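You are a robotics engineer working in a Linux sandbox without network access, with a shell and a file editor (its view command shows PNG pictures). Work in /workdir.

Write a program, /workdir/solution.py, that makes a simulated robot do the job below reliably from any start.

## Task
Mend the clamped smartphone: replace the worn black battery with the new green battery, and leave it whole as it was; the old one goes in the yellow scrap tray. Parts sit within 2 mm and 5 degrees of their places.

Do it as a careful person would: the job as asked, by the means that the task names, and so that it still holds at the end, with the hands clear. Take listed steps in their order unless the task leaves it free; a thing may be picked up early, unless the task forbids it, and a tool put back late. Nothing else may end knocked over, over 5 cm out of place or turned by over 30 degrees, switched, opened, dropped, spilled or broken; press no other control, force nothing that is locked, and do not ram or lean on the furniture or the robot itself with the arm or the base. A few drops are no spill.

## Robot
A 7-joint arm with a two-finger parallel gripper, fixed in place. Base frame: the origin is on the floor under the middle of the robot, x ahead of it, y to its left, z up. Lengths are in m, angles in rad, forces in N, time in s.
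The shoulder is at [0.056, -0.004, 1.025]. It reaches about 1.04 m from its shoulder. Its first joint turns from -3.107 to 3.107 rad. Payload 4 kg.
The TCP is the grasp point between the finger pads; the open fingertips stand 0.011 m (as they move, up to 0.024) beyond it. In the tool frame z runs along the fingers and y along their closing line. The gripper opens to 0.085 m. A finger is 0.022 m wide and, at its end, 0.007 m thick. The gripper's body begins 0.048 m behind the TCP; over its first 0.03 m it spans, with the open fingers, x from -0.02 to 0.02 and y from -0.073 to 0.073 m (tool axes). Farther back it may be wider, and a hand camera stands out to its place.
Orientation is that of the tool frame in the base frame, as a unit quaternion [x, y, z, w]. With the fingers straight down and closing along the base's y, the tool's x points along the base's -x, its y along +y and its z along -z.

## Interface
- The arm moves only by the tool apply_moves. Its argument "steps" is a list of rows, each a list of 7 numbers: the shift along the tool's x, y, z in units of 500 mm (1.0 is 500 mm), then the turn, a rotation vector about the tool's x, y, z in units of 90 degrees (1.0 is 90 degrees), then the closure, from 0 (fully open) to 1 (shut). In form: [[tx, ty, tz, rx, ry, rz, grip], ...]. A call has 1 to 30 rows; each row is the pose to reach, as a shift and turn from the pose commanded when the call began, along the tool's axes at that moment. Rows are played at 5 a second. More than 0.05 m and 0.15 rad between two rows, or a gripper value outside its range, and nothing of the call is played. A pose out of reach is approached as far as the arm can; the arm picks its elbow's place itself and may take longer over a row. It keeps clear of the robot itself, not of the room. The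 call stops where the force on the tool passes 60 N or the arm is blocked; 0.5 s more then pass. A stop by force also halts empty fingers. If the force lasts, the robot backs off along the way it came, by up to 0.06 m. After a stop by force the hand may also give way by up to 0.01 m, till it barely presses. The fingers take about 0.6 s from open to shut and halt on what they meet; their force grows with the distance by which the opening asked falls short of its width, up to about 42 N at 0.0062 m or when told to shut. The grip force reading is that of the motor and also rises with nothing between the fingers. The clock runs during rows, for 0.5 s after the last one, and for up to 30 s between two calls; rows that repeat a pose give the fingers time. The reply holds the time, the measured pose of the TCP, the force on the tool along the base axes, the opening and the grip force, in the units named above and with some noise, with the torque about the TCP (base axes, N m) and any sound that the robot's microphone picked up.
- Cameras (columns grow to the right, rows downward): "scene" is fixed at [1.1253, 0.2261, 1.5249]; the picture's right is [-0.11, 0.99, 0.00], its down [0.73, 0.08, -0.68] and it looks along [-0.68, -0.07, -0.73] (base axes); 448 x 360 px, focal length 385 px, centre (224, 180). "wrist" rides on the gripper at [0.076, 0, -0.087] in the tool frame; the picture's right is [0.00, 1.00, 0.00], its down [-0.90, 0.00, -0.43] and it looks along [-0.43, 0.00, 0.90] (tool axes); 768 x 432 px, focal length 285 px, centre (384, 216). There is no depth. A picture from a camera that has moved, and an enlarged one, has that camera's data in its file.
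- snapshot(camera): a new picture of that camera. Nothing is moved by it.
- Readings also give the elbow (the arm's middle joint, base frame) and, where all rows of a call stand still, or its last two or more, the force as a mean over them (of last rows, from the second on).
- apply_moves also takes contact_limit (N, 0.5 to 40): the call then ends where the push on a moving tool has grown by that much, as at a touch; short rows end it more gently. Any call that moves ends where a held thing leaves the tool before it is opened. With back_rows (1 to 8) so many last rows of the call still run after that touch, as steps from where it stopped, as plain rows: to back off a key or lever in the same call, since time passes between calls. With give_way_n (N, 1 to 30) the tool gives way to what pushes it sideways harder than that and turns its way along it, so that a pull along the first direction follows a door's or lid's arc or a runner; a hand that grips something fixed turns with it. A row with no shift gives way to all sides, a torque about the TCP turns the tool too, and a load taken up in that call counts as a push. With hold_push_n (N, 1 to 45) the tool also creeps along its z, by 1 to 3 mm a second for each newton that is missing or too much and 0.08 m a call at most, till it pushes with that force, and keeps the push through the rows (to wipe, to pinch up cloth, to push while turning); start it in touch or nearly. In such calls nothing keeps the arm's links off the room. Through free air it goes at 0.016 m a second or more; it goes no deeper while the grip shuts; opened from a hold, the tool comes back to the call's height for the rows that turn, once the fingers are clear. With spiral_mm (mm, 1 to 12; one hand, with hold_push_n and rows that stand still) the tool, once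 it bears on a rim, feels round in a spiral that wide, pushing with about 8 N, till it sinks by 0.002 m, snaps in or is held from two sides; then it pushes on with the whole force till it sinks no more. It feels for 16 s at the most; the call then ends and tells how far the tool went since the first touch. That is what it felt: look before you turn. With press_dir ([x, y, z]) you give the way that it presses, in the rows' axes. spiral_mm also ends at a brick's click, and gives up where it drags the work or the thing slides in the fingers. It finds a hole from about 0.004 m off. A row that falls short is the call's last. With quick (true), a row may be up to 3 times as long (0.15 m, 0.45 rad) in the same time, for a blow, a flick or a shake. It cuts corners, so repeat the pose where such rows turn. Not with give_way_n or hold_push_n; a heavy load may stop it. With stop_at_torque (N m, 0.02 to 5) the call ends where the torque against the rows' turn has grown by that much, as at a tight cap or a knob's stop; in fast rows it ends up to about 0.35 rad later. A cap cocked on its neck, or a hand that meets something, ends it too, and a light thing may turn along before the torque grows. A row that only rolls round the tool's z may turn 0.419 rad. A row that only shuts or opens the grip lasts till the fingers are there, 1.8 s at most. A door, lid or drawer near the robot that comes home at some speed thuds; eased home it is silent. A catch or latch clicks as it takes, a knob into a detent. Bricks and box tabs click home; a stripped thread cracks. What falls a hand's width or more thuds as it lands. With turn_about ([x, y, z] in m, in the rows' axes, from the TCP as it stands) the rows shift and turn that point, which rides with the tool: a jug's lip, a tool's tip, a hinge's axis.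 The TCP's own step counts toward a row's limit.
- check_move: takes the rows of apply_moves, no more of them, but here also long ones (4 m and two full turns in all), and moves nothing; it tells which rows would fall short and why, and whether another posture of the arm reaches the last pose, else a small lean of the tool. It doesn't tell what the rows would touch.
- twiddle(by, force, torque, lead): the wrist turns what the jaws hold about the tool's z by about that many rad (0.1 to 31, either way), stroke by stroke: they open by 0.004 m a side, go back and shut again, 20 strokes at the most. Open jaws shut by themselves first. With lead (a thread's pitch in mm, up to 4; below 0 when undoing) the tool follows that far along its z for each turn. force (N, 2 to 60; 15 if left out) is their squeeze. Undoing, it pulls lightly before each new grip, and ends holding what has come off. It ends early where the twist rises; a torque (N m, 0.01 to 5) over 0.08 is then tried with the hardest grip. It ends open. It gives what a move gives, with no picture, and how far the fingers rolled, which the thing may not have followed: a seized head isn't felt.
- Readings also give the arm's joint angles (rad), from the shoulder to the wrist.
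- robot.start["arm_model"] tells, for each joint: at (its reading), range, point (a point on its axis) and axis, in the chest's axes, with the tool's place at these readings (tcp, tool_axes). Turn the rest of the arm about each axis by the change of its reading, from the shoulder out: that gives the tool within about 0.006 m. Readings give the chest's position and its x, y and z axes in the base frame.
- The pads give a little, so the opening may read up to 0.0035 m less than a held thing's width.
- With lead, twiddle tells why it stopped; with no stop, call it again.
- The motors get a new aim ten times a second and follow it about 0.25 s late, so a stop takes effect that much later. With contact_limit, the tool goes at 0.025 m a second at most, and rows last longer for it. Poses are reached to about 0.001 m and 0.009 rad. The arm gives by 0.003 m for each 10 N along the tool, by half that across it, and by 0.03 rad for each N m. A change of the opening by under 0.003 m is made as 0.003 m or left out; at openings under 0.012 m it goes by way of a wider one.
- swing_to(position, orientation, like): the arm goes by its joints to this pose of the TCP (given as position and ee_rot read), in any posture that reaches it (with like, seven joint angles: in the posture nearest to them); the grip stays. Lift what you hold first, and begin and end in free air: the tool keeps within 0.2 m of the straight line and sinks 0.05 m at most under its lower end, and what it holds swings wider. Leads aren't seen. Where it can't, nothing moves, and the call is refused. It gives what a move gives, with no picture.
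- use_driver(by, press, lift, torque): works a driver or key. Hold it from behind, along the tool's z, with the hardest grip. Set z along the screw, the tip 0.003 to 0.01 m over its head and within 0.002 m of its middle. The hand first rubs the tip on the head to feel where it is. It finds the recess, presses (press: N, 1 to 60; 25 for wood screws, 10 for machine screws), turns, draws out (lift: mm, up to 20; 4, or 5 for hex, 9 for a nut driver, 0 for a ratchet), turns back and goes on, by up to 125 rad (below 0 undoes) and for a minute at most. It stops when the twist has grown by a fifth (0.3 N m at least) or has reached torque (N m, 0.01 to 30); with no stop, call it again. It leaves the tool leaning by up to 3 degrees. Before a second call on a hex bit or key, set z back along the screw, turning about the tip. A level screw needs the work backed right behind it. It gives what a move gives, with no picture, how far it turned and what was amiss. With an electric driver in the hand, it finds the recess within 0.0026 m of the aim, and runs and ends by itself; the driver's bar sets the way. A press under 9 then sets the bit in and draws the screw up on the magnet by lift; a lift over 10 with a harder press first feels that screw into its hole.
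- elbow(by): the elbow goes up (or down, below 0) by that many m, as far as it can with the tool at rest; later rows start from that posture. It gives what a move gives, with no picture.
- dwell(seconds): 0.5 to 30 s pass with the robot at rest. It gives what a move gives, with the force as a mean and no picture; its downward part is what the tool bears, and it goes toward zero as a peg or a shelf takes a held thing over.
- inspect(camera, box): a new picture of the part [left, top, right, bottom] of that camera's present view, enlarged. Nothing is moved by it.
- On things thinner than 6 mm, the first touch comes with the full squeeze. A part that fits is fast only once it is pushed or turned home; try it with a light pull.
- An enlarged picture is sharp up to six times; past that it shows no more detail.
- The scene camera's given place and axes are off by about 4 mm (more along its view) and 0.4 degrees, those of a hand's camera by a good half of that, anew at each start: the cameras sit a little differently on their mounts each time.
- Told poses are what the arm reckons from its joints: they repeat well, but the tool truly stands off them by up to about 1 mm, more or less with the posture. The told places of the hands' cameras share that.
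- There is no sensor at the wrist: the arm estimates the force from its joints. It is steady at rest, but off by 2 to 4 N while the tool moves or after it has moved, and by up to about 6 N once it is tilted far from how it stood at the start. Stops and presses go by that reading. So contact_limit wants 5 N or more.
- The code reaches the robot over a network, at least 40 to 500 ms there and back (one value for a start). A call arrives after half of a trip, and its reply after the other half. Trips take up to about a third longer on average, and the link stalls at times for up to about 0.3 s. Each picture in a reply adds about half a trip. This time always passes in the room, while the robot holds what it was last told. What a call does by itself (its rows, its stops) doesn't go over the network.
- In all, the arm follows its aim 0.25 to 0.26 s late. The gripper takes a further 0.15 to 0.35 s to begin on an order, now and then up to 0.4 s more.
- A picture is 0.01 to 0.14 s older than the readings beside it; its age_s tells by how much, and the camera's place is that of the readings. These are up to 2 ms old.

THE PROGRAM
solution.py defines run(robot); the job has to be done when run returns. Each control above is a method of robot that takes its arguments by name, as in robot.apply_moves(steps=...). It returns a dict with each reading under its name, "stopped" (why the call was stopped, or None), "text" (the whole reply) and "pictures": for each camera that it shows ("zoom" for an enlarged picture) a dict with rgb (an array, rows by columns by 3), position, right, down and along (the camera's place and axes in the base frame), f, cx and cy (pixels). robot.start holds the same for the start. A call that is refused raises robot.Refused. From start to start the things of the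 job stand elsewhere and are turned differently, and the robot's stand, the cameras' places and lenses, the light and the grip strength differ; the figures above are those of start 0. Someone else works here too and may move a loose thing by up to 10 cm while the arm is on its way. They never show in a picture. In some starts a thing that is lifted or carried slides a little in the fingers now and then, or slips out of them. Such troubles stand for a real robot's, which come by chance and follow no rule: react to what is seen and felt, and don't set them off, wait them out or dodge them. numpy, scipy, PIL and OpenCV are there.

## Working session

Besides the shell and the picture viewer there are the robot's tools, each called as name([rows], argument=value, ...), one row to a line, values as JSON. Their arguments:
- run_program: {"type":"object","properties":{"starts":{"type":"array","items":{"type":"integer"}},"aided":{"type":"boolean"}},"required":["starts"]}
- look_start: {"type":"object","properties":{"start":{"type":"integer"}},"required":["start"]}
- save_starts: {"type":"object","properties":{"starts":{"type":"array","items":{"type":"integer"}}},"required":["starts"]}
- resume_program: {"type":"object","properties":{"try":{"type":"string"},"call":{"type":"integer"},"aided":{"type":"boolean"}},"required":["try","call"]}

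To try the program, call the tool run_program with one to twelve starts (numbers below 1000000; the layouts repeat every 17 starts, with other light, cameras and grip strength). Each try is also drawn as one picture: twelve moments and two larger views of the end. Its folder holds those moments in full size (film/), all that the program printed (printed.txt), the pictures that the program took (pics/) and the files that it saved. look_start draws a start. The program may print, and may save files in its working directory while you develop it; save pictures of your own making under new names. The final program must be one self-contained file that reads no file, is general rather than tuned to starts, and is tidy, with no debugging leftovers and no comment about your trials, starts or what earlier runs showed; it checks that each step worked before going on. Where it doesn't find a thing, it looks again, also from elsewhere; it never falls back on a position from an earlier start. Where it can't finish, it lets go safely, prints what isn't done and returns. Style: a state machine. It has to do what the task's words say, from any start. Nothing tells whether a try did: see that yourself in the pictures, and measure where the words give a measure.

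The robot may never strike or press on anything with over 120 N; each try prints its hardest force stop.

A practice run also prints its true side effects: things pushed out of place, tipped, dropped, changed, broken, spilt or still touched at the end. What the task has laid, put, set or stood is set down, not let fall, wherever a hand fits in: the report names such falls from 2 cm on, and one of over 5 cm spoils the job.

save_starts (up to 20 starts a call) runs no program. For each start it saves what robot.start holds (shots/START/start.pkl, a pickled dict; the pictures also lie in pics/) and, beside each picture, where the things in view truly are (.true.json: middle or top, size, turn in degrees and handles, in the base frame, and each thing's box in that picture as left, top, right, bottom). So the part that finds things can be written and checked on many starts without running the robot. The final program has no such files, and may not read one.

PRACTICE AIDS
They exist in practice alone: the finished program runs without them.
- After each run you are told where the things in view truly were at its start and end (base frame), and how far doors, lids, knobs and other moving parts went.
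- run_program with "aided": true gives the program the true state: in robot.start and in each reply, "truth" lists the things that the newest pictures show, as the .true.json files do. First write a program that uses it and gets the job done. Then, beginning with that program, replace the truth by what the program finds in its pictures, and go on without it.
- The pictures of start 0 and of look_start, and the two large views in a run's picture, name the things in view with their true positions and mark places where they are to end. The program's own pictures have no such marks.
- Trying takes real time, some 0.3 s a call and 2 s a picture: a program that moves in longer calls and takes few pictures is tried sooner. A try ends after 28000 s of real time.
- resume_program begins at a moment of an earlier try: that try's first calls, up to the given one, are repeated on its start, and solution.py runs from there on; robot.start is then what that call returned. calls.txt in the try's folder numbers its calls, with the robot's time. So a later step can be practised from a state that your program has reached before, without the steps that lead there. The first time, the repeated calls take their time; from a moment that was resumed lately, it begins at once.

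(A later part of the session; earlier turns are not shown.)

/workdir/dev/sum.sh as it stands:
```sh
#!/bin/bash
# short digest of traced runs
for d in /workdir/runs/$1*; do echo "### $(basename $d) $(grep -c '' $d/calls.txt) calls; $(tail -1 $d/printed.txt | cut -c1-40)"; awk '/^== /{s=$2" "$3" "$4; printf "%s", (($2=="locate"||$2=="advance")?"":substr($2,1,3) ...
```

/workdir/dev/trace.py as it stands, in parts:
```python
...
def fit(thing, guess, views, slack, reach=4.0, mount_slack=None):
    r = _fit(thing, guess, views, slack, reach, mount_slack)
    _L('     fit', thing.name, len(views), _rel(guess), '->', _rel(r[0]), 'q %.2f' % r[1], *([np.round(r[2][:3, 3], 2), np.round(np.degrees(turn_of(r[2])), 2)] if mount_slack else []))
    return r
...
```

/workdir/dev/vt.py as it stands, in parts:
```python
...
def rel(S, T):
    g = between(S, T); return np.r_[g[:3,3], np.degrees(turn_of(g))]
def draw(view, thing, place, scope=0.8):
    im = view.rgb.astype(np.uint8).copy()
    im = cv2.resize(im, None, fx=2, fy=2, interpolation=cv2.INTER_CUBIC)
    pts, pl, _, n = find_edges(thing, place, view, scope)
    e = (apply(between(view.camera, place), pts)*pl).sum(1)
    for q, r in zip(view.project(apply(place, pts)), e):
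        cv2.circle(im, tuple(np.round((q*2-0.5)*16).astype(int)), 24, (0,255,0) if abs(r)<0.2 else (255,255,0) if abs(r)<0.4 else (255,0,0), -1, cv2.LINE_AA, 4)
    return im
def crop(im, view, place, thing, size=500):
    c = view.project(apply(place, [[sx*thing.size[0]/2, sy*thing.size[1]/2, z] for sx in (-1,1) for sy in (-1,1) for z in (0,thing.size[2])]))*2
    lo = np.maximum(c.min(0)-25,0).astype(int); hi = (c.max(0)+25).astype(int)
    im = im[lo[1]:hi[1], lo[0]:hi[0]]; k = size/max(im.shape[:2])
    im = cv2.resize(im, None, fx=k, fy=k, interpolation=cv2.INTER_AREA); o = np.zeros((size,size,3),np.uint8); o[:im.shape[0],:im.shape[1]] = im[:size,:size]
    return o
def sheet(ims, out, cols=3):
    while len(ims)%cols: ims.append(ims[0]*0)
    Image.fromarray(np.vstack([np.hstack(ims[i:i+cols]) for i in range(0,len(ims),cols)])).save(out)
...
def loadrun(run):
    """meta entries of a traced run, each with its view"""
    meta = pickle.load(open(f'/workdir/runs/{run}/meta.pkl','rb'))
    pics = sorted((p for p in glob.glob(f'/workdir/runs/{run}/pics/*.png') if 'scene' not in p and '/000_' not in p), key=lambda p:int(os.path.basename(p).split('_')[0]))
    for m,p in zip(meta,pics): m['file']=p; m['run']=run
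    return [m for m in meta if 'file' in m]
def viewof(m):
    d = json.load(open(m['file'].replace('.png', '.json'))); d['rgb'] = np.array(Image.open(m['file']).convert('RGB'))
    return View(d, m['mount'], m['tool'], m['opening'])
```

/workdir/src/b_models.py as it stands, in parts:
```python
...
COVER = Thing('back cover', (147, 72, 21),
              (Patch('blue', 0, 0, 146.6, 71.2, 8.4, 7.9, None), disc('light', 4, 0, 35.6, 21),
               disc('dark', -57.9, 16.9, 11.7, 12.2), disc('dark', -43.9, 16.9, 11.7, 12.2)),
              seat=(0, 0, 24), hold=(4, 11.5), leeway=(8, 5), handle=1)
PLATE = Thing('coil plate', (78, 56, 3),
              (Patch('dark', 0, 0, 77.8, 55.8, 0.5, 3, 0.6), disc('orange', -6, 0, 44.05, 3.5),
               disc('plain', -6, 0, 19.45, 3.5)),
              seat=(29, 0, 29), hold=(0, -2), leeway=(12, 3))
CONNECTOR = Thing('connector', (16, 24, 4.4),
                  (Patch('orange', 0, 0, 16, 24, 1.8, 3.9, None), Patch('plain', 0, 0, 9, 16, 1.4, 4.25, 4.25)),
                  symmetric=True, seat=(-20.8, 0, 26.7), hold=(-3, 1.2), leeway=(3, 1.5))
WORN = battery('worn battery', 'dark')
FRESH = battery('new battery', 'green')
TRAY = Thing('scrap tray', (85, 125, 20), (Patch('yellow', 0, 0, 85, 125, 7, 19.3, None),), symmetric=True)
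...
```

```bash
cd /workdir; dev/sum.sh 021; cd runs/021_start15; awk '/== locate connector/,0' trace.txt | grep -v "^    mv" | head -12; cd ../021_start9;  awk '/== grasp new battery/,0' trace.txt | grep -v "     fit" | awk '/== locate connector/{exit} {print}' | grep -v "w 8[45]\.\|== rec\|== loc" | cut -c1-130 | head -120
```

```text
### 021_start0 327 calls; Done: the new battery is in, the phone i
surbc ASIDE grawb lifwb laywb granb lifnb laynb granb lifnb insnb prenb CLOSE 
### 021_start1 361 calls; Done: the new battery is in, the phone i
surbc grabc lifbc laybc gracp lifcp laycp {miss connector} {miss connector} {miss connector} {miss connector} gract lifct layct {miss worn} grawb lifwb laywb granb lifnb laynb granb lifnb insnb prenb CLOSE 
### 021_start15 467 calls; Not done: the back cover is not pressed 
surbc grabc lifbc laybc gracp lifcp laycp {miss connector} gract nudct {miss connector} {miss connector} {miss connector} {miss connector} [the connector is not to be seen] recct {miss connector} {miss connector} {miss connector} {miss connector} {miss connector} [the connector is not to be seen] recct {miss connector} {miss connector} {miss connector} {miss connector} [the connector is not to be seen] recct {miss connector} {miss connector} {miss connector} {miss connector} {miss connector} [the connector is not to be seen] recct {miss connector} {miss connector} {miss connector} {miss connector} [the connector is not to be seen] recct {miss connector} {miss connector} {miss connector} {miss connector} {miss connector} [the connector is not to be seen] recct {miss connector} {miss connector} {miss connector} {miss connector} [the connector is not to be seen] recct {miss connector} {miss connector} {miss connector} {miss connector} {miss connector} [the connector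 is not to be seen] recct {miss connector} {miss connector} {miss connector} {miss connector} [the connector is not to be seen] recct {miss connector} {miss connector} {miss connector} {miss connector} {miss connector} [the connector is not to be seen] recct {miss connector} {miss connector} {miss connector} {miss connector} [the connector is not to be seen] recct 
### 021_start5 394 calls; Done: the new battery is in, the phone i
surbc grabc lifbc laybc gracp lifcp laycp [it slipped out of the fingers] reccp gracp [the fingers came down on something] reccp gracp lifcp laycp gract lifct layct grawb lifwb laywb granb lifnb laynb granb lifnb insnb laynb granb lifnb insnb prenb CLOSE 
### 021_start6 328 calls; Done: the new battery is in, the phone i
surbc ASIDE grawb lifwb laywb granb lifnb {unseen} laynb {unseen} granb lifnb insnb prenb CLOSE 
### 021_start9 498 calls; Done: the new battery is in, the phone i
surbc grabc lifbc laybc gracp lifcp laycp {miss connector} {miss connector} {miss connector} {miss connector} gract lifct layct {miss worn} grawb lifwb laywb granb [the fingers did not close on it] recnb granb [the fingers did not close on it] recnb granb nudnb granb [the fingers did not close on it] recnb granb [the hand met something] recnb granb nudnb [the fingers find no room round it] recnb granb [the fingers did not close on it] recnb granb [the fingers did not close on it] recnb granb [the fingers did not close on it] recnb granb lifnb {unseen} laynb {unseen} granb lifnb insnb prenb CLOSE 
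== locate connector t=101.3 call=89
     fit connector 1 (-20.8 0.0 26.7 | 0.0 0.0 180.0) -> (-21.0 0.0 27.3 | 0.5 0.8 -179.8) q 0.54
     fit connector 1 (-20.8 0.0 26.7 | 0.0 0.0 -0.0) -> (-21.0 0.0 27.3 | 0.5 -0.3 0.2) q 0.54
  measured connector None
     fit connector 1 (-13.8 0.6 3.0 | -0.0 -0.0 -172.5) -> (-16.2 0.9 15.2 | -20.0 -3.5 177.5) q 0.79
     fit connector 1 (-13.8 0.6 3.0 | 0.0 0.0 7.5) -> (-16.2 1.0 15.2 | 2.3 -12.9 -1.3) q 0.79
     fit connector 1 (-21.4 -0.6 28.0 | -0.0 -0.0 -172.5) -> (-20.9 -0.0 28.5 | -7.0 -5.1 179.2) q 0.79
     fit connector 1 (-21.4 -0.6 28.0 | 0.0 0.0 7.5) -> (-20.9 -0.0 28.5 | 3.4 -4.4 -0.5) q 0.79
     fit connector 1 (-15.5 0.3 15.2 | 0.0 0.0 180.0) -> (-20.4 0.2 26.2 | -2.1 0.4 179.7) q 0.59
     fit connector 1 (-15.5 0.3 15.2 | 0.0 0.0 -0.0) -> (-20.4 0.2 26.2 | -0.3 -1.3 -0.3) q 0.59
     fit connector 2 (-20.4 0.2 26.2 | -0.3 -1.3 -0.3) -> (-19.6 0.2 26.5 | 0.7 -10.9 0.4) q 0.75
  measured connector (-19.6 0.2 26.5 | 0.7 -10.9 0.4)
== grasp new battery t=259.4 call=184
  plan ('(122.7 -23.4 21.9 | 0.0 -0.0 0.1)', 44, np.float64(58.68210968370346), np.float64(2.82)) 1.0s
    mv (123.0 -23.4 80.7 | -0.1 -0.0 0.0) e [0.3 0.  0.7] F [ 1 -1  1] w 58.7 gf 0
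    mv (122.6 -23.6 36.0 | -0.1 -0.0 0.0) e [-0.1 -0.1  0.1] F [0 1 1] w 58.7 gf 0
    mv (122.7 -23.5 36.7 | -0.1 -0.0 0.0) e [ 0.  -0.   0.8] F [0 1 1] w 58.7 gf 0
    mv (122.8 -23.2 22.2 | -0.1 -0.0 0.1) e [0.1 0.2 0.7] F [-1  1  2] w 58.7 gf 0
    mv (122.9 -23.3 22.3 | -0.1 -0.0 0.1) e [0.2 0.1 1. ] F [-1  1  2] w 58.7 gf 0
    mv (122.9 -23.4 21.3 | -0.1 -0.0 0.0) e [ 0.2 -0.   0.4] F [-1  1  2] w 58.7 gf 0
    mv (122.6 -23.3 22.4 | -0.1 -0.1 0.1) e [-0.1  0.1  1. ] F [-1  0  1] w 58.7 gf 0
    mv (122.7 -23.4 22.3 | -0.1 -0.1 0.1) e [-0.   0.1  1.3] F [-1  0  1] w 58.7 gf 0
    mv (122.6 -23.3 21.0 | -0.1 -0.1 0.1) e [-0.1  0.1  0.3] F [-1  0  2] w 58.7 gf 0
    mv (122.8 -23.2 21.2 | 0.2 0.3 0.1) e [0.1 0.2 0.5] F [-1  0  1] w 48.5 gf 22
    mv (122.8 -23.2 21.4 | 0.2 0.3 0.1) e [0.1 0.2 0.7] F [1 0 2] w 48.5 gf 36
!! MISHAP the fingers did not close on it
    mv (122.2 -23.5 21.1 | -0.0 0.1 0.1) e [-0.4 -0.1  0.4] F [-1  0  1] w 56.0 gf 0
    mv (122.7 -23.3 50.9 | 0.1 0.1 0.1) e [0.  0.1 0.1] F [-2  0  0] w 56.0 gf 0
    mv (122.7 -23.2 95.5 | 0.1 0.1 0.1) e [-0.   0.1  0.3] F [-2 -1  0] w 56.0 gf 0
      TRUE new green battery (151.0 -17.3 -0.8 | 0.0 -0.0 14.1) tilt 0
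  measured new battery (150.6 -17.9 -0.2 | 0.0 -0.2 13.6)
== grasp new battery t=285.3 call=202
  plan ('(123.0 -24.6 22.0 | 0.0 -0.0 179.8)', 44, np.float64(58.68210968370346), np.float64(1.63)) 1.1s
    mv (135.5 -20.9 86.3 | -0.1 0.2 -101.1) e [ 0.3  0.2 -0.2] F [0 0 2] w 59.2 gf 0
    mv (123.2 -25.1 79.4 | -0.1 -0.2 179.9) e [ 0.1 -0.4 -0.4] F [-1  0  1] w 59.2 gf 0
    mv (123.1 -24.6 36.4 | 0.0 -0.0 179.8) e [ 0.1 -0.1  0.3] F [-1  0  1] w 59.2 gf 0
    mv (123.0 -24.6 36.6 | 0.0 -0.0 179.8) e [-0.   0.   0.5] F [-2  0  1] w 59.2 gf 0
    mv (123.6 -24.1 22.9 | -0.2 -0.1 179.8) e [0.6 0.4 1.1] F [-1  1  1] w 59.2 gf 0
    mv (123.2 -24.1 21.5 | 0.0 -0.0 179.8) e [0.1 0.4 0.5] F [-1  1  2] w 59.2 gf 0
    mv (123.2 -24.1 21.6 | 0.0 -0.0 179.8) e [0.2 0.5 0.2] F [-1  1  2] w 59.2 gf 0
    mv (123.5 -24.1 22.7 | -0.2 -0.1 179.8) e [0.5 0.5 1. ] F [-1  1  1] w 59.2 gf 0
    mv (123.4 -24.2 21.7 | 0.0 -0.0 179.8) e [0.4 0.3 0.5] F [-1  0  1] w 59.2 gf 0
    mv (123.1 -22.4 23.9 | 0.2 0.9 -180.0) e [0.1 2.2 2.7] F [2 2 3] w 46.5 gf 18
    mv (123.0 -22.2 23.7 | 0.4 -0.0 -180.0) e [-0.1  2.3  2.5] F [1 3 3] w 46.5 gf 36
!! MISHAP the fingers did not close on it
    mv (123.0 -24.4 21.7 | -0.4 0.0 179.5) e [0.  0.1 0.5] F [0 1 1] w 54.0 gf 0
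    mv (122.4 -24.1 52.2 | -0.4 0.0 179.7) e [-0.4  0.3  0.7] F [ 0  0 -1] w 54.0 gf 0
    mv (122.9 -24.4 95.3 | -0.4 0.0 179.5) e [ 0.  -0.   0.2] F [0 0 0] w 54.0 gf 0
      TRUE new green battery (150.2 -18.0 -0.8 | 0.0 -0.0 14.1) tilt 0
  measured new battery (150.7 -18.2 -0.1 | -0.2 -0.1 14.0)
== grasp new battery t=319.4 call=221
  plan None 1.4s
== nudge new battery t=319.4 call=221
  plan ('(122.9 -25.2 22.1 | 0.0 -0.0 0.3)', 44, np.float64(58.68210968370346), np.float64(3.05)) 1.1s
  plan ('(123.0 -25.1 22.1 | 0.0 -0.0 0.3)', 44, np.float64(58.68210968370346), np.float64(3.2)) 1.0s
  push ('(193.9 -7.4 24.6 | -0.0 -0.0 -76.0)', array([-14.1,  -3.5,   0. ]))
    mv (193.9 -7.5 79.8 | 0.2 0.2 -76.1) e [-0.  -0.1 -0.1] F [-1  0  0] w 0.0 gf 20
    mv (194.2 -7.2 55.1 | 0.2 0.1 -76.0) e [0.3 0.3 0.5] F [-1  0  1] w 0.0 gf 19
    mv (194.2 -7.0 55.3 | 0.2 0.1 -76.0) e [0.3 0.4 0.7] F [-1  0  1] w 0.0 gf 19
    mv (194.5 -7.0 24.9 | 0.2 0.1 -76.0) e [0.6 0.4 0.3] F [0 0 1] w 0.0 gf 19
  lowered gap 0.30
    mv (180.9 -10.4 24.6 | 0.3 -0.0 -76.0) e [1.1 0.6 0. ] F [ 2 -2  0] w 0.0 gf 19
    mv (181.1 -9.9 55.3 | 0.2 0.1 -76.0) e [-0.1  0.5  0.5] F [-2 -1  0] w 0.0 gf 19
    mv (181.6 -9.8 95.1 | 0.2 0.1 -76.0) e [0.3 0.4 0.1] F [-1 -1  0] w 0.0 gf 19
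      TRUE new green battery (141.1 -20.1 -0.8 | 0.0 -0.0 14.1) tilt 0
  measured new battery (140.9 -20.5 -0.3 | -0.1 -0.4 13.7)
== grasp new battery t=343.6 call=232
  plan ('(120.8 -25.4 21.9 | -0.0 -0.0 -0.1)', 44, np.float64(58.68210968370346), np.float64(3.05)) 1.1s
    mv (121.0 -26.0 80.1 | -0.1 -0.0 0.0) e [ 0.2 -0.6  0.1] F [0 0 1] w 59.2 gf 0
    mv (121.3 -25.6 35.9 | -0.1 -0.0 0.0) e [ 0.3 -0.2  0. ] F [0 0 2] w 59.2 gf 0
    mv (121.2 -26.0 36.0 | -0.1 -0.0 0.0) e [ 0.2 -0.5  0.1] F [0 0 2] w 59.2 gf 0
    mv (120.9 -25.4 22.0 | -0.1 -0.0 0.0) e [ 0.2 -0.3  0.2] F [-1  0  3] w 59.2 gf 0
    mv (121.0 -24.4 23.3 | 0.0 -0.0 0.0) e [0.2 0.8 1.5] F [ 0 -1  3] w 47.5 gf 22
    mv (121.0 -24.4 23.4 | 0.0 -0.0 0.0) e [0.2 0.8 1.6] F [ 0 -1  3] w 47.5 gf 36
!! MISHAP the fingers did not close on it
    mv (120.3 -25.4 21.3 | 0.0 -0.0 0.0) e [-0.5 -0.2 -0.5] F [0 0 1] w 54.5 gf 0
    mv (121.0 -25.1 51.8 | 0.1 0.0 0.0) e [ 0.2  0.  -0. ] F [-2  0  1] w 54.5 gf 0
    mv (120.5 -25.3 95.2 | 0.1 0.0 0.1) e [-0.2 -0.1  0.1] F [-2  0  0] w 54.5 gf 0
  measured new battery (140.7 -20.9 0.7 | 0.4 0.7 13.7)
== grasp new battery t=362.6 call=245
  plan ('(123.1 -25.2 23.0 | 0.0 -0.0 180.0)', 44, np.float64(58.68210968370346), np.float64(1.91)) 1.2s
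    mv (130.9 -23.4 85.8 | -0.2 -0.1 -101.1) e [ 0.  -0.2 -0.5] F [1 0 2] w 59.2 gf 0
    mv (122.8 -24.9 80.4 | 0.1 -0.2 179.7) e [-0.2  0.2  0.3] F [-1  0  0] w 59.2 gf 0
    mv (123.4 -25.3 36.9 | -0.1 0.2 179.9) e [ 0.2 -0.1 -0.1] F [ 0 -1  2] w 59.2 gf 0
    mv (123.2 -25.3 37.0 | -0.1 0.2 179.9) e [ 0.  -0.1  0. ] F [ 0 -1  2] w 59.2 gf 0
    mv (123.2 -25.4 23.4 | -0.1 0.2 179.9) e [ 0.  -0.3  0.4] F [0 0 3] w 59.2 gf 0
    mv (123.0 -25.3 22.6 | -0.1 0.2 179.9) e [-0.1 -0.1 -0.1] F [0 0 2] w 59.2 gf 0
    mv (123.1 -25.2 22.7 | -0.1 0.2 179.9) e [-0.  -0.1 -0.3] F [0 0 2] w 59.2 gf 0
    mv (123.2 -25.1 23.5 | -0.1 0.2 179.9) e [0.  0.  0.3] F [-1  0  2] w 59.2 gf 0
    mv (123.3 -25.3 22.3 | -0.1 0.2 179.9) e [ 0.2 -0.1 -0.5] F [0 0 2] w 59.2 gf 0
    mv (123.2 -25.3 23.5 | -0.1 0.2 179.9) e [ 0.  -0.1  0.1] F [ 0 -1  2] w 59.2 gf 0
    mv (123.1 -24.2 28.3 | -0.1 -0.2 179.9) e [0. 0. 0.] F [-2  0  4] w 32.8 gf 1 stopped in row 1: the force on the tool passed i
!! MISHAP the hand met something
    mv (123.6 -24.0 56.8 | -0.1 -0.2 179.9) e [ 0.3  0.1 -1. ] F [ 0 -1 -1] w 42.0 gf 0
    mv (122.9 -23.9 94.5 | -0.2 -0.9 179.9) e [-0.4  0.3 -0.5] F [ 0  1 -1] w 42.0 gf 0
      TRUE new green battery (140.3 -19.4 -0.8 | 0.0 -0.0 13.1) tilt 0
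  measured new battery (141.1 -20.3 -0.3 | 0.1 -0.2 13.3)
== grasp new battery t=394.3 call=263
  plan None 1.4s
== nudge new battery t=394.3 call=263
  push None
!! MISHAP the fingers find no room round it
  measured new battery (141.1 -20.5 -0.1 | 0.0 -0.0 13.3)
== grasp new battery t=401.4 call=268
  plan ('(121.0 -25.2 22.2 | -0.0 -0.0 -0.4)', 44, np.float64(58.68210968370346), np.float64(3.06)) 1.1s
    mv (121.3 -25.2 80.0 | 0.0 -0.4 -0.1) e [ 0.3  0.  -0. ] F [-1  1  0] w 59.2 gf 0
    mv (120.8 -24.8 36.2 | -0.1 -0.3 -0.1) e [-0.1  0.3 -0. ] F [-1  0  1] w 59.2 gf 0
    mv (121.0 -25.1 36.4 | 0.0 -0.4 -0.1) e [ 0.1 -0.   0.2] F [-2  1  1] w 59.2 gf 0
    mv (120.3 -25.1 21.8 | 0.1 0.0 -0.3) e [-0.6  0.1 -0.4] F [-1  0  2] w 59.2 gf 0
    mv (120.5 -25.0 22.2 | 0.1 0.0 -0.3) e [-0.4  0.2 -0.3] F [-1  0  2] w 59.2 gf 0
    mv (121.0 -24.5 24.1 | 0.3 -0.0 -0.3) e [0.1 0.7 1.6] F [0 2 4] w 47.5 gf 21
    mv (121.0 -24.5 24.2 | 0.3 -0.0 -0.3) e [0.1 0.7 1.7] F [0 2 4] w 47.5 gf 36
!! MISHAP the fingers did not close on it
    mv (121.3 -25.8 22.1 | -0.1 0.3 -0.3) e [ 0.4 -0.6 -0.4] F [-1  0  1] w 55.3 gf 0
    mv (120.6 -25.1 52.3 | -0.1 0.3 -0.3) e [-0.2  0.  -0.2] F [-1  0 -2] w 55.3 gf 0
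    mv (120.5 -25.1 95.1 | 0.0 0.3 -0.2) e [-0.2  0.   0.1] F [0 1 1] w 55.3 gf 0
      TRUE new green battery (141.1 -20.1 -0.8 | 0.0 -0.0 13.1) tilt 0
  measured new battery (141.0 -21.0 0.2 | 0.1 0.1 13.1)
== grasp new battery t=421.8 call=282
  plan ('(123.4 -25.1 22.5 | 0.0 -0.0 179.3)', 44, np.float64(58.68210968370346), np.float64(1.93)) 1.1s
    mv (131.1 -23.1 86.3 | -0.1 -0.2 -101.2) e [-0.  -0.  -0.2] F [-1  0  1] w 59.2 gf 0
    mv (122.7 -25.1 80.0 | 0.1 -0.2 179.4) e [-0.5  0.  -0. ] F [ 0 -1  1] w 59.2 gf 0
    mv (123.9 -25.6 36.1 | -0.0 0.0 179.5) e [ 0.4 -0.3 -0.3] F [0 0 2] w 59.2 gf 0
    mv (123.7 -25.3 36.8 | 0.1 -0.2 179.5) e [0.2 0.  0.4] F [-1  0  2] w 59.2 gf 0
    mv (123.5 -25.1 22.1 | 0.1 -0.2 179.5) e [ 0.3  0.1 -0.2] F [0 1 2] w 59.2 gf 0
    mv (123.5 -25.0 22.4 | 0.1 -0.2 179.5) e [ 0.2  0.1 -0.3] F [0 1 2] w 59.2 gf 0
    mv (123.9 -24.6 27.2 | -0.1 -0.2 179.4) e [0. 0. 0.] F [-2  0  2] w 40.8 gf 0 stopped in row 1: the held thing left the tool; 
    mv (123.9 -24.4 28.0 | 0.1 -0.3 179.4) e [0.1 0.2 0.8] F [-1  0  1] w 36.0 gf 0
!! MISHAP the fingers did not close on it
    mv (124.6 -24.1 57.0 | -0.1 -0.2 179.4) e [ 0.5  0.3 -0.1] F [ 0  0 -2] w 36.0 gf 0
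    mv (123.8 -24.4 95.5 | -0.0 -0.4 179.4) e [-0.3  0.1  0.5] F [-1  1  0] w 35.5 gf 0
      TRUE new green battery (140.3 -19.4 -0.8 | 0.0 -0.0 12.1) tilt 0
```

```bash
cd /workdir/runs/021_start6;  awk '/== grasp new battery/,0' trace.txt | awk '/== locate new/{exit} {print}' | cut -c1-150 | awk '!/     fit/ || n++<4' | head -50; cd ../021_start9; awk '/== grasp new battery/,0' trace.txt | grep -v "     fit" | grep -B14 -A14 -m1 "== lift new" | cut -c1-150
```

```text
== grasp new battery t=222.2 call=149
  plan ('(119.0 -6.0 22.2 | -0.0 -0.0 -6.3)', 44, np.float64(54.97145741510284), np.float64(3.32)) 1.2s
    mv (119.1 -5.9 79.8 | -0.0 -0.3 -6.5) e [ 0.1  0.1 -0.2] F [-1  0 -1] w 54.7 gf 0
    mv (119.0 -6.0 35.8 | -0.1 -0.1 -6.5) e [ 0.   0.  -0.3] F [0 0 0] w 54.7 gf 0
    mv (119.0 -6.1 36.1 | -0.0 -0.3 -6.5) e [ 0.  -0.1  0. ] F [1 0 0] w 54.7 gf 0
    mv (118.9 -6.1 21.8 | -0.1 -0.1 -6.5) e [-0.1 -0.2 -0.4] F [0 0 0] w 54.7 gf 0
    mv (118.9 -6.1 22.3 | -0.0 -0.3 -6.5) e [-0.  -0.1 -0.2] F [0 0 0] w 54.7 gf 0
    mv (119.2 -6.1 23.4 | -0.0 0.0 -6.1) e [ 0.2 -0.1  0.9] F [ 0 -1  1] w 45.7 gf 17
    mv (119.2 -6.1 23.5 | 0.1 0.0 -6.1) e [ 0.2 -0.1  1. ] F [-1 -1  1] w 45.7 gf 35
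== lift new battery t=234.7 call=156
    mv (119.2 -6.1 29.0 | -0.0 0.0 -6.1) e [ 0.1 -0.1  0.4] F [ 0  0 -4] w 45.7 gf 35
      TRUE new green battery (140.7 -9.3 5.8 | 0.0 0.0 -12.1) tilt 2
     fit new battery 1 (142.1 -8.6 5.6 | -0.6 -0.0 -6.3) -> (142.4 -8.8 5.2 | -0.5 -0.1 -6.4) q 0.14
     fit new battery 1 (154.0 -9.9 5.6 | -1.4 -14.3 -6.2) -> (154.2 -9.9 6.0 | -1.4 -14.2 -6.1) q 0.06
     fit new battery 1 (154.0 -9.9 5.6 | -0.6 -0.0 -6.3) -> (154.8 -10.2 3.9 | -0.7 -0.5 -6.1) q 0.09
     fit new battery 1 (154.0 -9.9 5.6 | 0.1 14.3 -6.3) -> (156.2 -11.0 -1.3 | 0.2 18.7 -6.2) q 0.18
  held False part (142.1 -8.6 5.6 | -0.6 -0.0 -6.3) offset [-23.01  -0.31   1.08] [-0.6  0.1 -0.2]
== lay new battery t=236.5 call=158
    mv (119.0 -5.7 59.0 | -0.1 -0.0 -6.1) e [-0.   0.2  0.4] F [ 0  0 -2] w 45.7 gf 35
    mv (142.0 -59.6 58.7 | 0.6 0.1 0.0) e [ 0.  -0.2  0.2] F [ 1  1 -1] w 45.7 gf 35
    mv (142.1 -58.8 41.9 | 0.5 0.1 0.0) e [ 0.1  0.5 -0.5] F [0 0 1] w 45.7 gf 35
      TRUE new green battery (164.7 -60.3 18.8 | 0.0 0.0 -6.1) tilt 2
  held False part (165.1 -58.6 18.5 | -0.2 -0.0 -0.2) offset [-23.01  -0.31   1.08] [-0.6  0.1 -0.2]
    mv (141.9 -59.1 42.1 | 0.5 0.1 0.0) e [-0.   0.2 -0.3] F [0 0 1] w 45.7 gf 35
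    mv (142.1 -59.1 30.5 | 0.5 0.1 0.0) e [0.1 0.2 0. ] F [0 0 2] w 45.7 gf 34 stopped in row 10: the force on the tool changed by as much as was ask
  lowered gap 0.06
    mv (142.2 -59.0 30.6 | 0.5 0.1 0.0) e [0.2 0.3 0.1] F [0 0 1] w 52.9 gf 0
    mv (141.9 -59.7 50.0 | 0.5 0.1 0.0) e [-0.1 -0.3 -0.3] F [-1 -1 -1] w 52.9 gf 0
    mv (120.8 -24.6 94.8 | -0.2 -0.1 -174.8) e [ 0.2 -0.2 -0.1] F [0 1 0] w 53.5 gf 0
    mv (132.7 -50.5 95.4 | 0.3 -0.0 -72.5) e [0.2 0.4 0.3] F [0 0 0] w 85.3 gf 0
    mv (140.3 -69.7 95.1 | -0.0 -0.3 0.1) e [-0.4  0.3  0.1] F [-2  0  0] w 85.3 gf 0
      TRUE new green battery (140.3 -20.8 -0.8 | 0.0 -0.0 12.1) tilt 0
    mv (140.6 -20.7 94.8 | -0.2 -0.3 0.1) e [-0.1 -0.4 -0.1] F [-1 -1  1] w 85.3 gf 0
  measured new battery (141.0 -21.0 -0.3 | -0.2 0.0 12.2)
== grasp new battery t=483.4 call=315
  plan ('(120.8 -25.4 22.0 | 0.0 -0.0 5.3)', 44, np.float64(54.97145741510284), np.float64(3.41)) 1.1s
    mv (120.7 -24.9 79.8 | -0.0 0.1 5.5) e [-0.2  0.4 -0.2] F [-1  1  0] w 55.3 gf 0
    mv (120.3 -25.3 35.7 | -0.0 0.1 5.4) e [-0.4  0.1 -0.2] F [-1  1  0] w 55.3 gf 0
    mv (120.3 -25.4 36.1 | -0.0 0.1 5.5) e [-0.4 -0.   0.2] F [0 1 0] w 55.3 gf 0
    mv (121.0 -25.3 21.9 | -0.0 0.1 5.5) e [-0.1  0.   0. ] F [-1  0  3] w 55.3 gf 0
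    mv (121.0 -25.0 23.2 | -0.0 0.1 5.5) e [-0.   0.4  1.3] F [-1  0  3] w 45.5 gf 17
    mv (121.0 -24.9 23.4 | -0.1 0.2 5.5) e [-0.   0.5  1.5] F [-1  0  3] w 45.5 gf 36
== lift new battery t=494.5 call=321
    mv (121.1 -25.2 27.0 | 0.1 0.1 5.5) e [ 0.   0.1 -0.6] F [ 0  2 -2] w 45.5 gf 36
    mv (121.3 -25.4 33.9 | 0.0 0.3 5.5) e [ 0.2 -0.1  0.2] F [-1  0 -2] w 45.5 gf 36
      TRUE new green battery (141.1 -21.5 10.2 | 0.0 -0.0 12.1) tilt 2
  held False part (141.6 -23.4 10.2 | -0.0 0.0 5.3) offset [-20.41  -0.1    1.32] [-0.1  0.2 -0.2]
== lay new battery t=497.9 call=324
    mv (121.4 -25.3 59.8 | 0.0 0.3 5.5) e [0.2 0.  0.7] F [-1  0 -1] w 45.5 gf 35
    mv (144.4 -59.4 58.3 | 0.1 0.1 -0.1) e [-0.2 -0.2 -0.3] F [-1  0  0] w 45.5 gf 35
    mv (144.6 -58.7 42.1 | -0.1 0.2 0.0) e [ 0.   0.4 -0.6] F [-2  0  1] w 45.5 gf 35
      TRUE new green battery (164.4 -56.1 18.2 | 0.0 -0.0 6.1) tilt 2
  held False part (165.0 -58.7 18.4 | -0.2 -0.0 -0.2) offset [-20.41  -0.1    1.32] [-0.1  0.2 -0.2]
    mv (144.6 -58.6 42.6 | -0.0 0.1 0.0) e [-0.   0.5 -0.1] F [-2  0  1] w 45.5 gf 35
    mv (144.5 -59.0 30.5 | -0.0 0.1 0.0) e [-0.1  0.1  0. ] F [-2  1  3] w 45.5 gf 35 stopped in row 10: the force on the tool changed by as much as w
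  lowered gap -0.18
    mv (144.5 -59.0 30.6 | -0.0 0.1 0.0) e [-0.1  0.1  0.1] F [-1  1  2] w 52.5 gf 0
```

```bash
cd /workdir && cat > /tmp/v1.py <<'EOF'
exec(open('/workdir/dev/vt.py').read())
TH={t.name:t for t in (COVER,PLATE,CONNECTOR,WORN,FRESH,TRAY)}
ims=[]
def show(m,re=False):
    v=viewof(m); P=m['place'] if m['place'] is not None else m['near']; th=TH[m['thing']]
    if re: P,q,_=fit(th,P,[v],(10,10,10,.3,.3,.3),3); print(m['run'],m['thing'],m['kind'],rel(m['station'],P),round(q,2))
    ims.append(crop(draw(v,th,P),v,P,th,500))
for run in ('021_start6','021_start9'):
    for m in [m for m in loadrun(run) if m.get('kind')=='held' and not m['ok']][:1]: show(m,True)
for run in ('021_start1','021_start9'):
    ms=[m for m in loadrun(run) if m.get('thing')=='worn battery']; show(ms[1],True)
ms=[m for m in loadrun('021_start15') if m.get('thing')=='connector']; show(ms[1],True); show(ms[2])
sheet(ims,'/tmp/a.png',3)
EOF
python /tmp/v1.py; grep -B6 -m1 "measured worn battery None" runs/021_start1/trace.txt
```

```text
021_start6 new battery held [142.85 -10.42   6.44  -4.23  -3.26 -11.97] 0.46
021_start9 new battery held [141.54 -21.87  12.     0.1   -2.79  11.76] 0.79
021_start1 worn battery measure [17.31 -0.42 24.39  0.18  0.08  0.01] 0.79
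021_start9 worn battery measure [17.29 -0.28 24.45  0.12  0.29  0.  ] 0.79
021_start15 connector measure [-20.92   0.01  27.14   0.41  -0.46   0.15] 0.54
     fit scrap tray 2 (265.4 2.7 -0.0 | -0.0 -0.0 -3.3) -> (265.5 2.8 -0.0 | -0.0 -0.0 -3.2) q 0.92
  measured scrap tray (265.5 2.8 -0.0 | -0.0 -0.0 -3.2)
    mv (17.8 -49.9 114.7 | 0.2 -0.3 -0.1) e [0.5 0.  0.5] F [-1  2  2] w 85.1 gf 0
    mv (17.1 0.3 112.9 | -0.1 -0.0 -0.0) e [ 0.1  0.2 -0.8] F [-2  1  1] w 85.1 gf 0
     fit worn battery 1 (17.0 0.0 24.0 | 0.0 0.0 -0.1) -> (17.6 -0.5 25.0 | -0.7 -2.7 -0.4) q 0.53
     fit worn battery 1 (12.4 -0.9 24.0 | 0.0 0.0 -30.1) -> (12.3 -0.5 29.7 | 3.1 1.0 -30.5) q 0.08
  measured worn battery None
```

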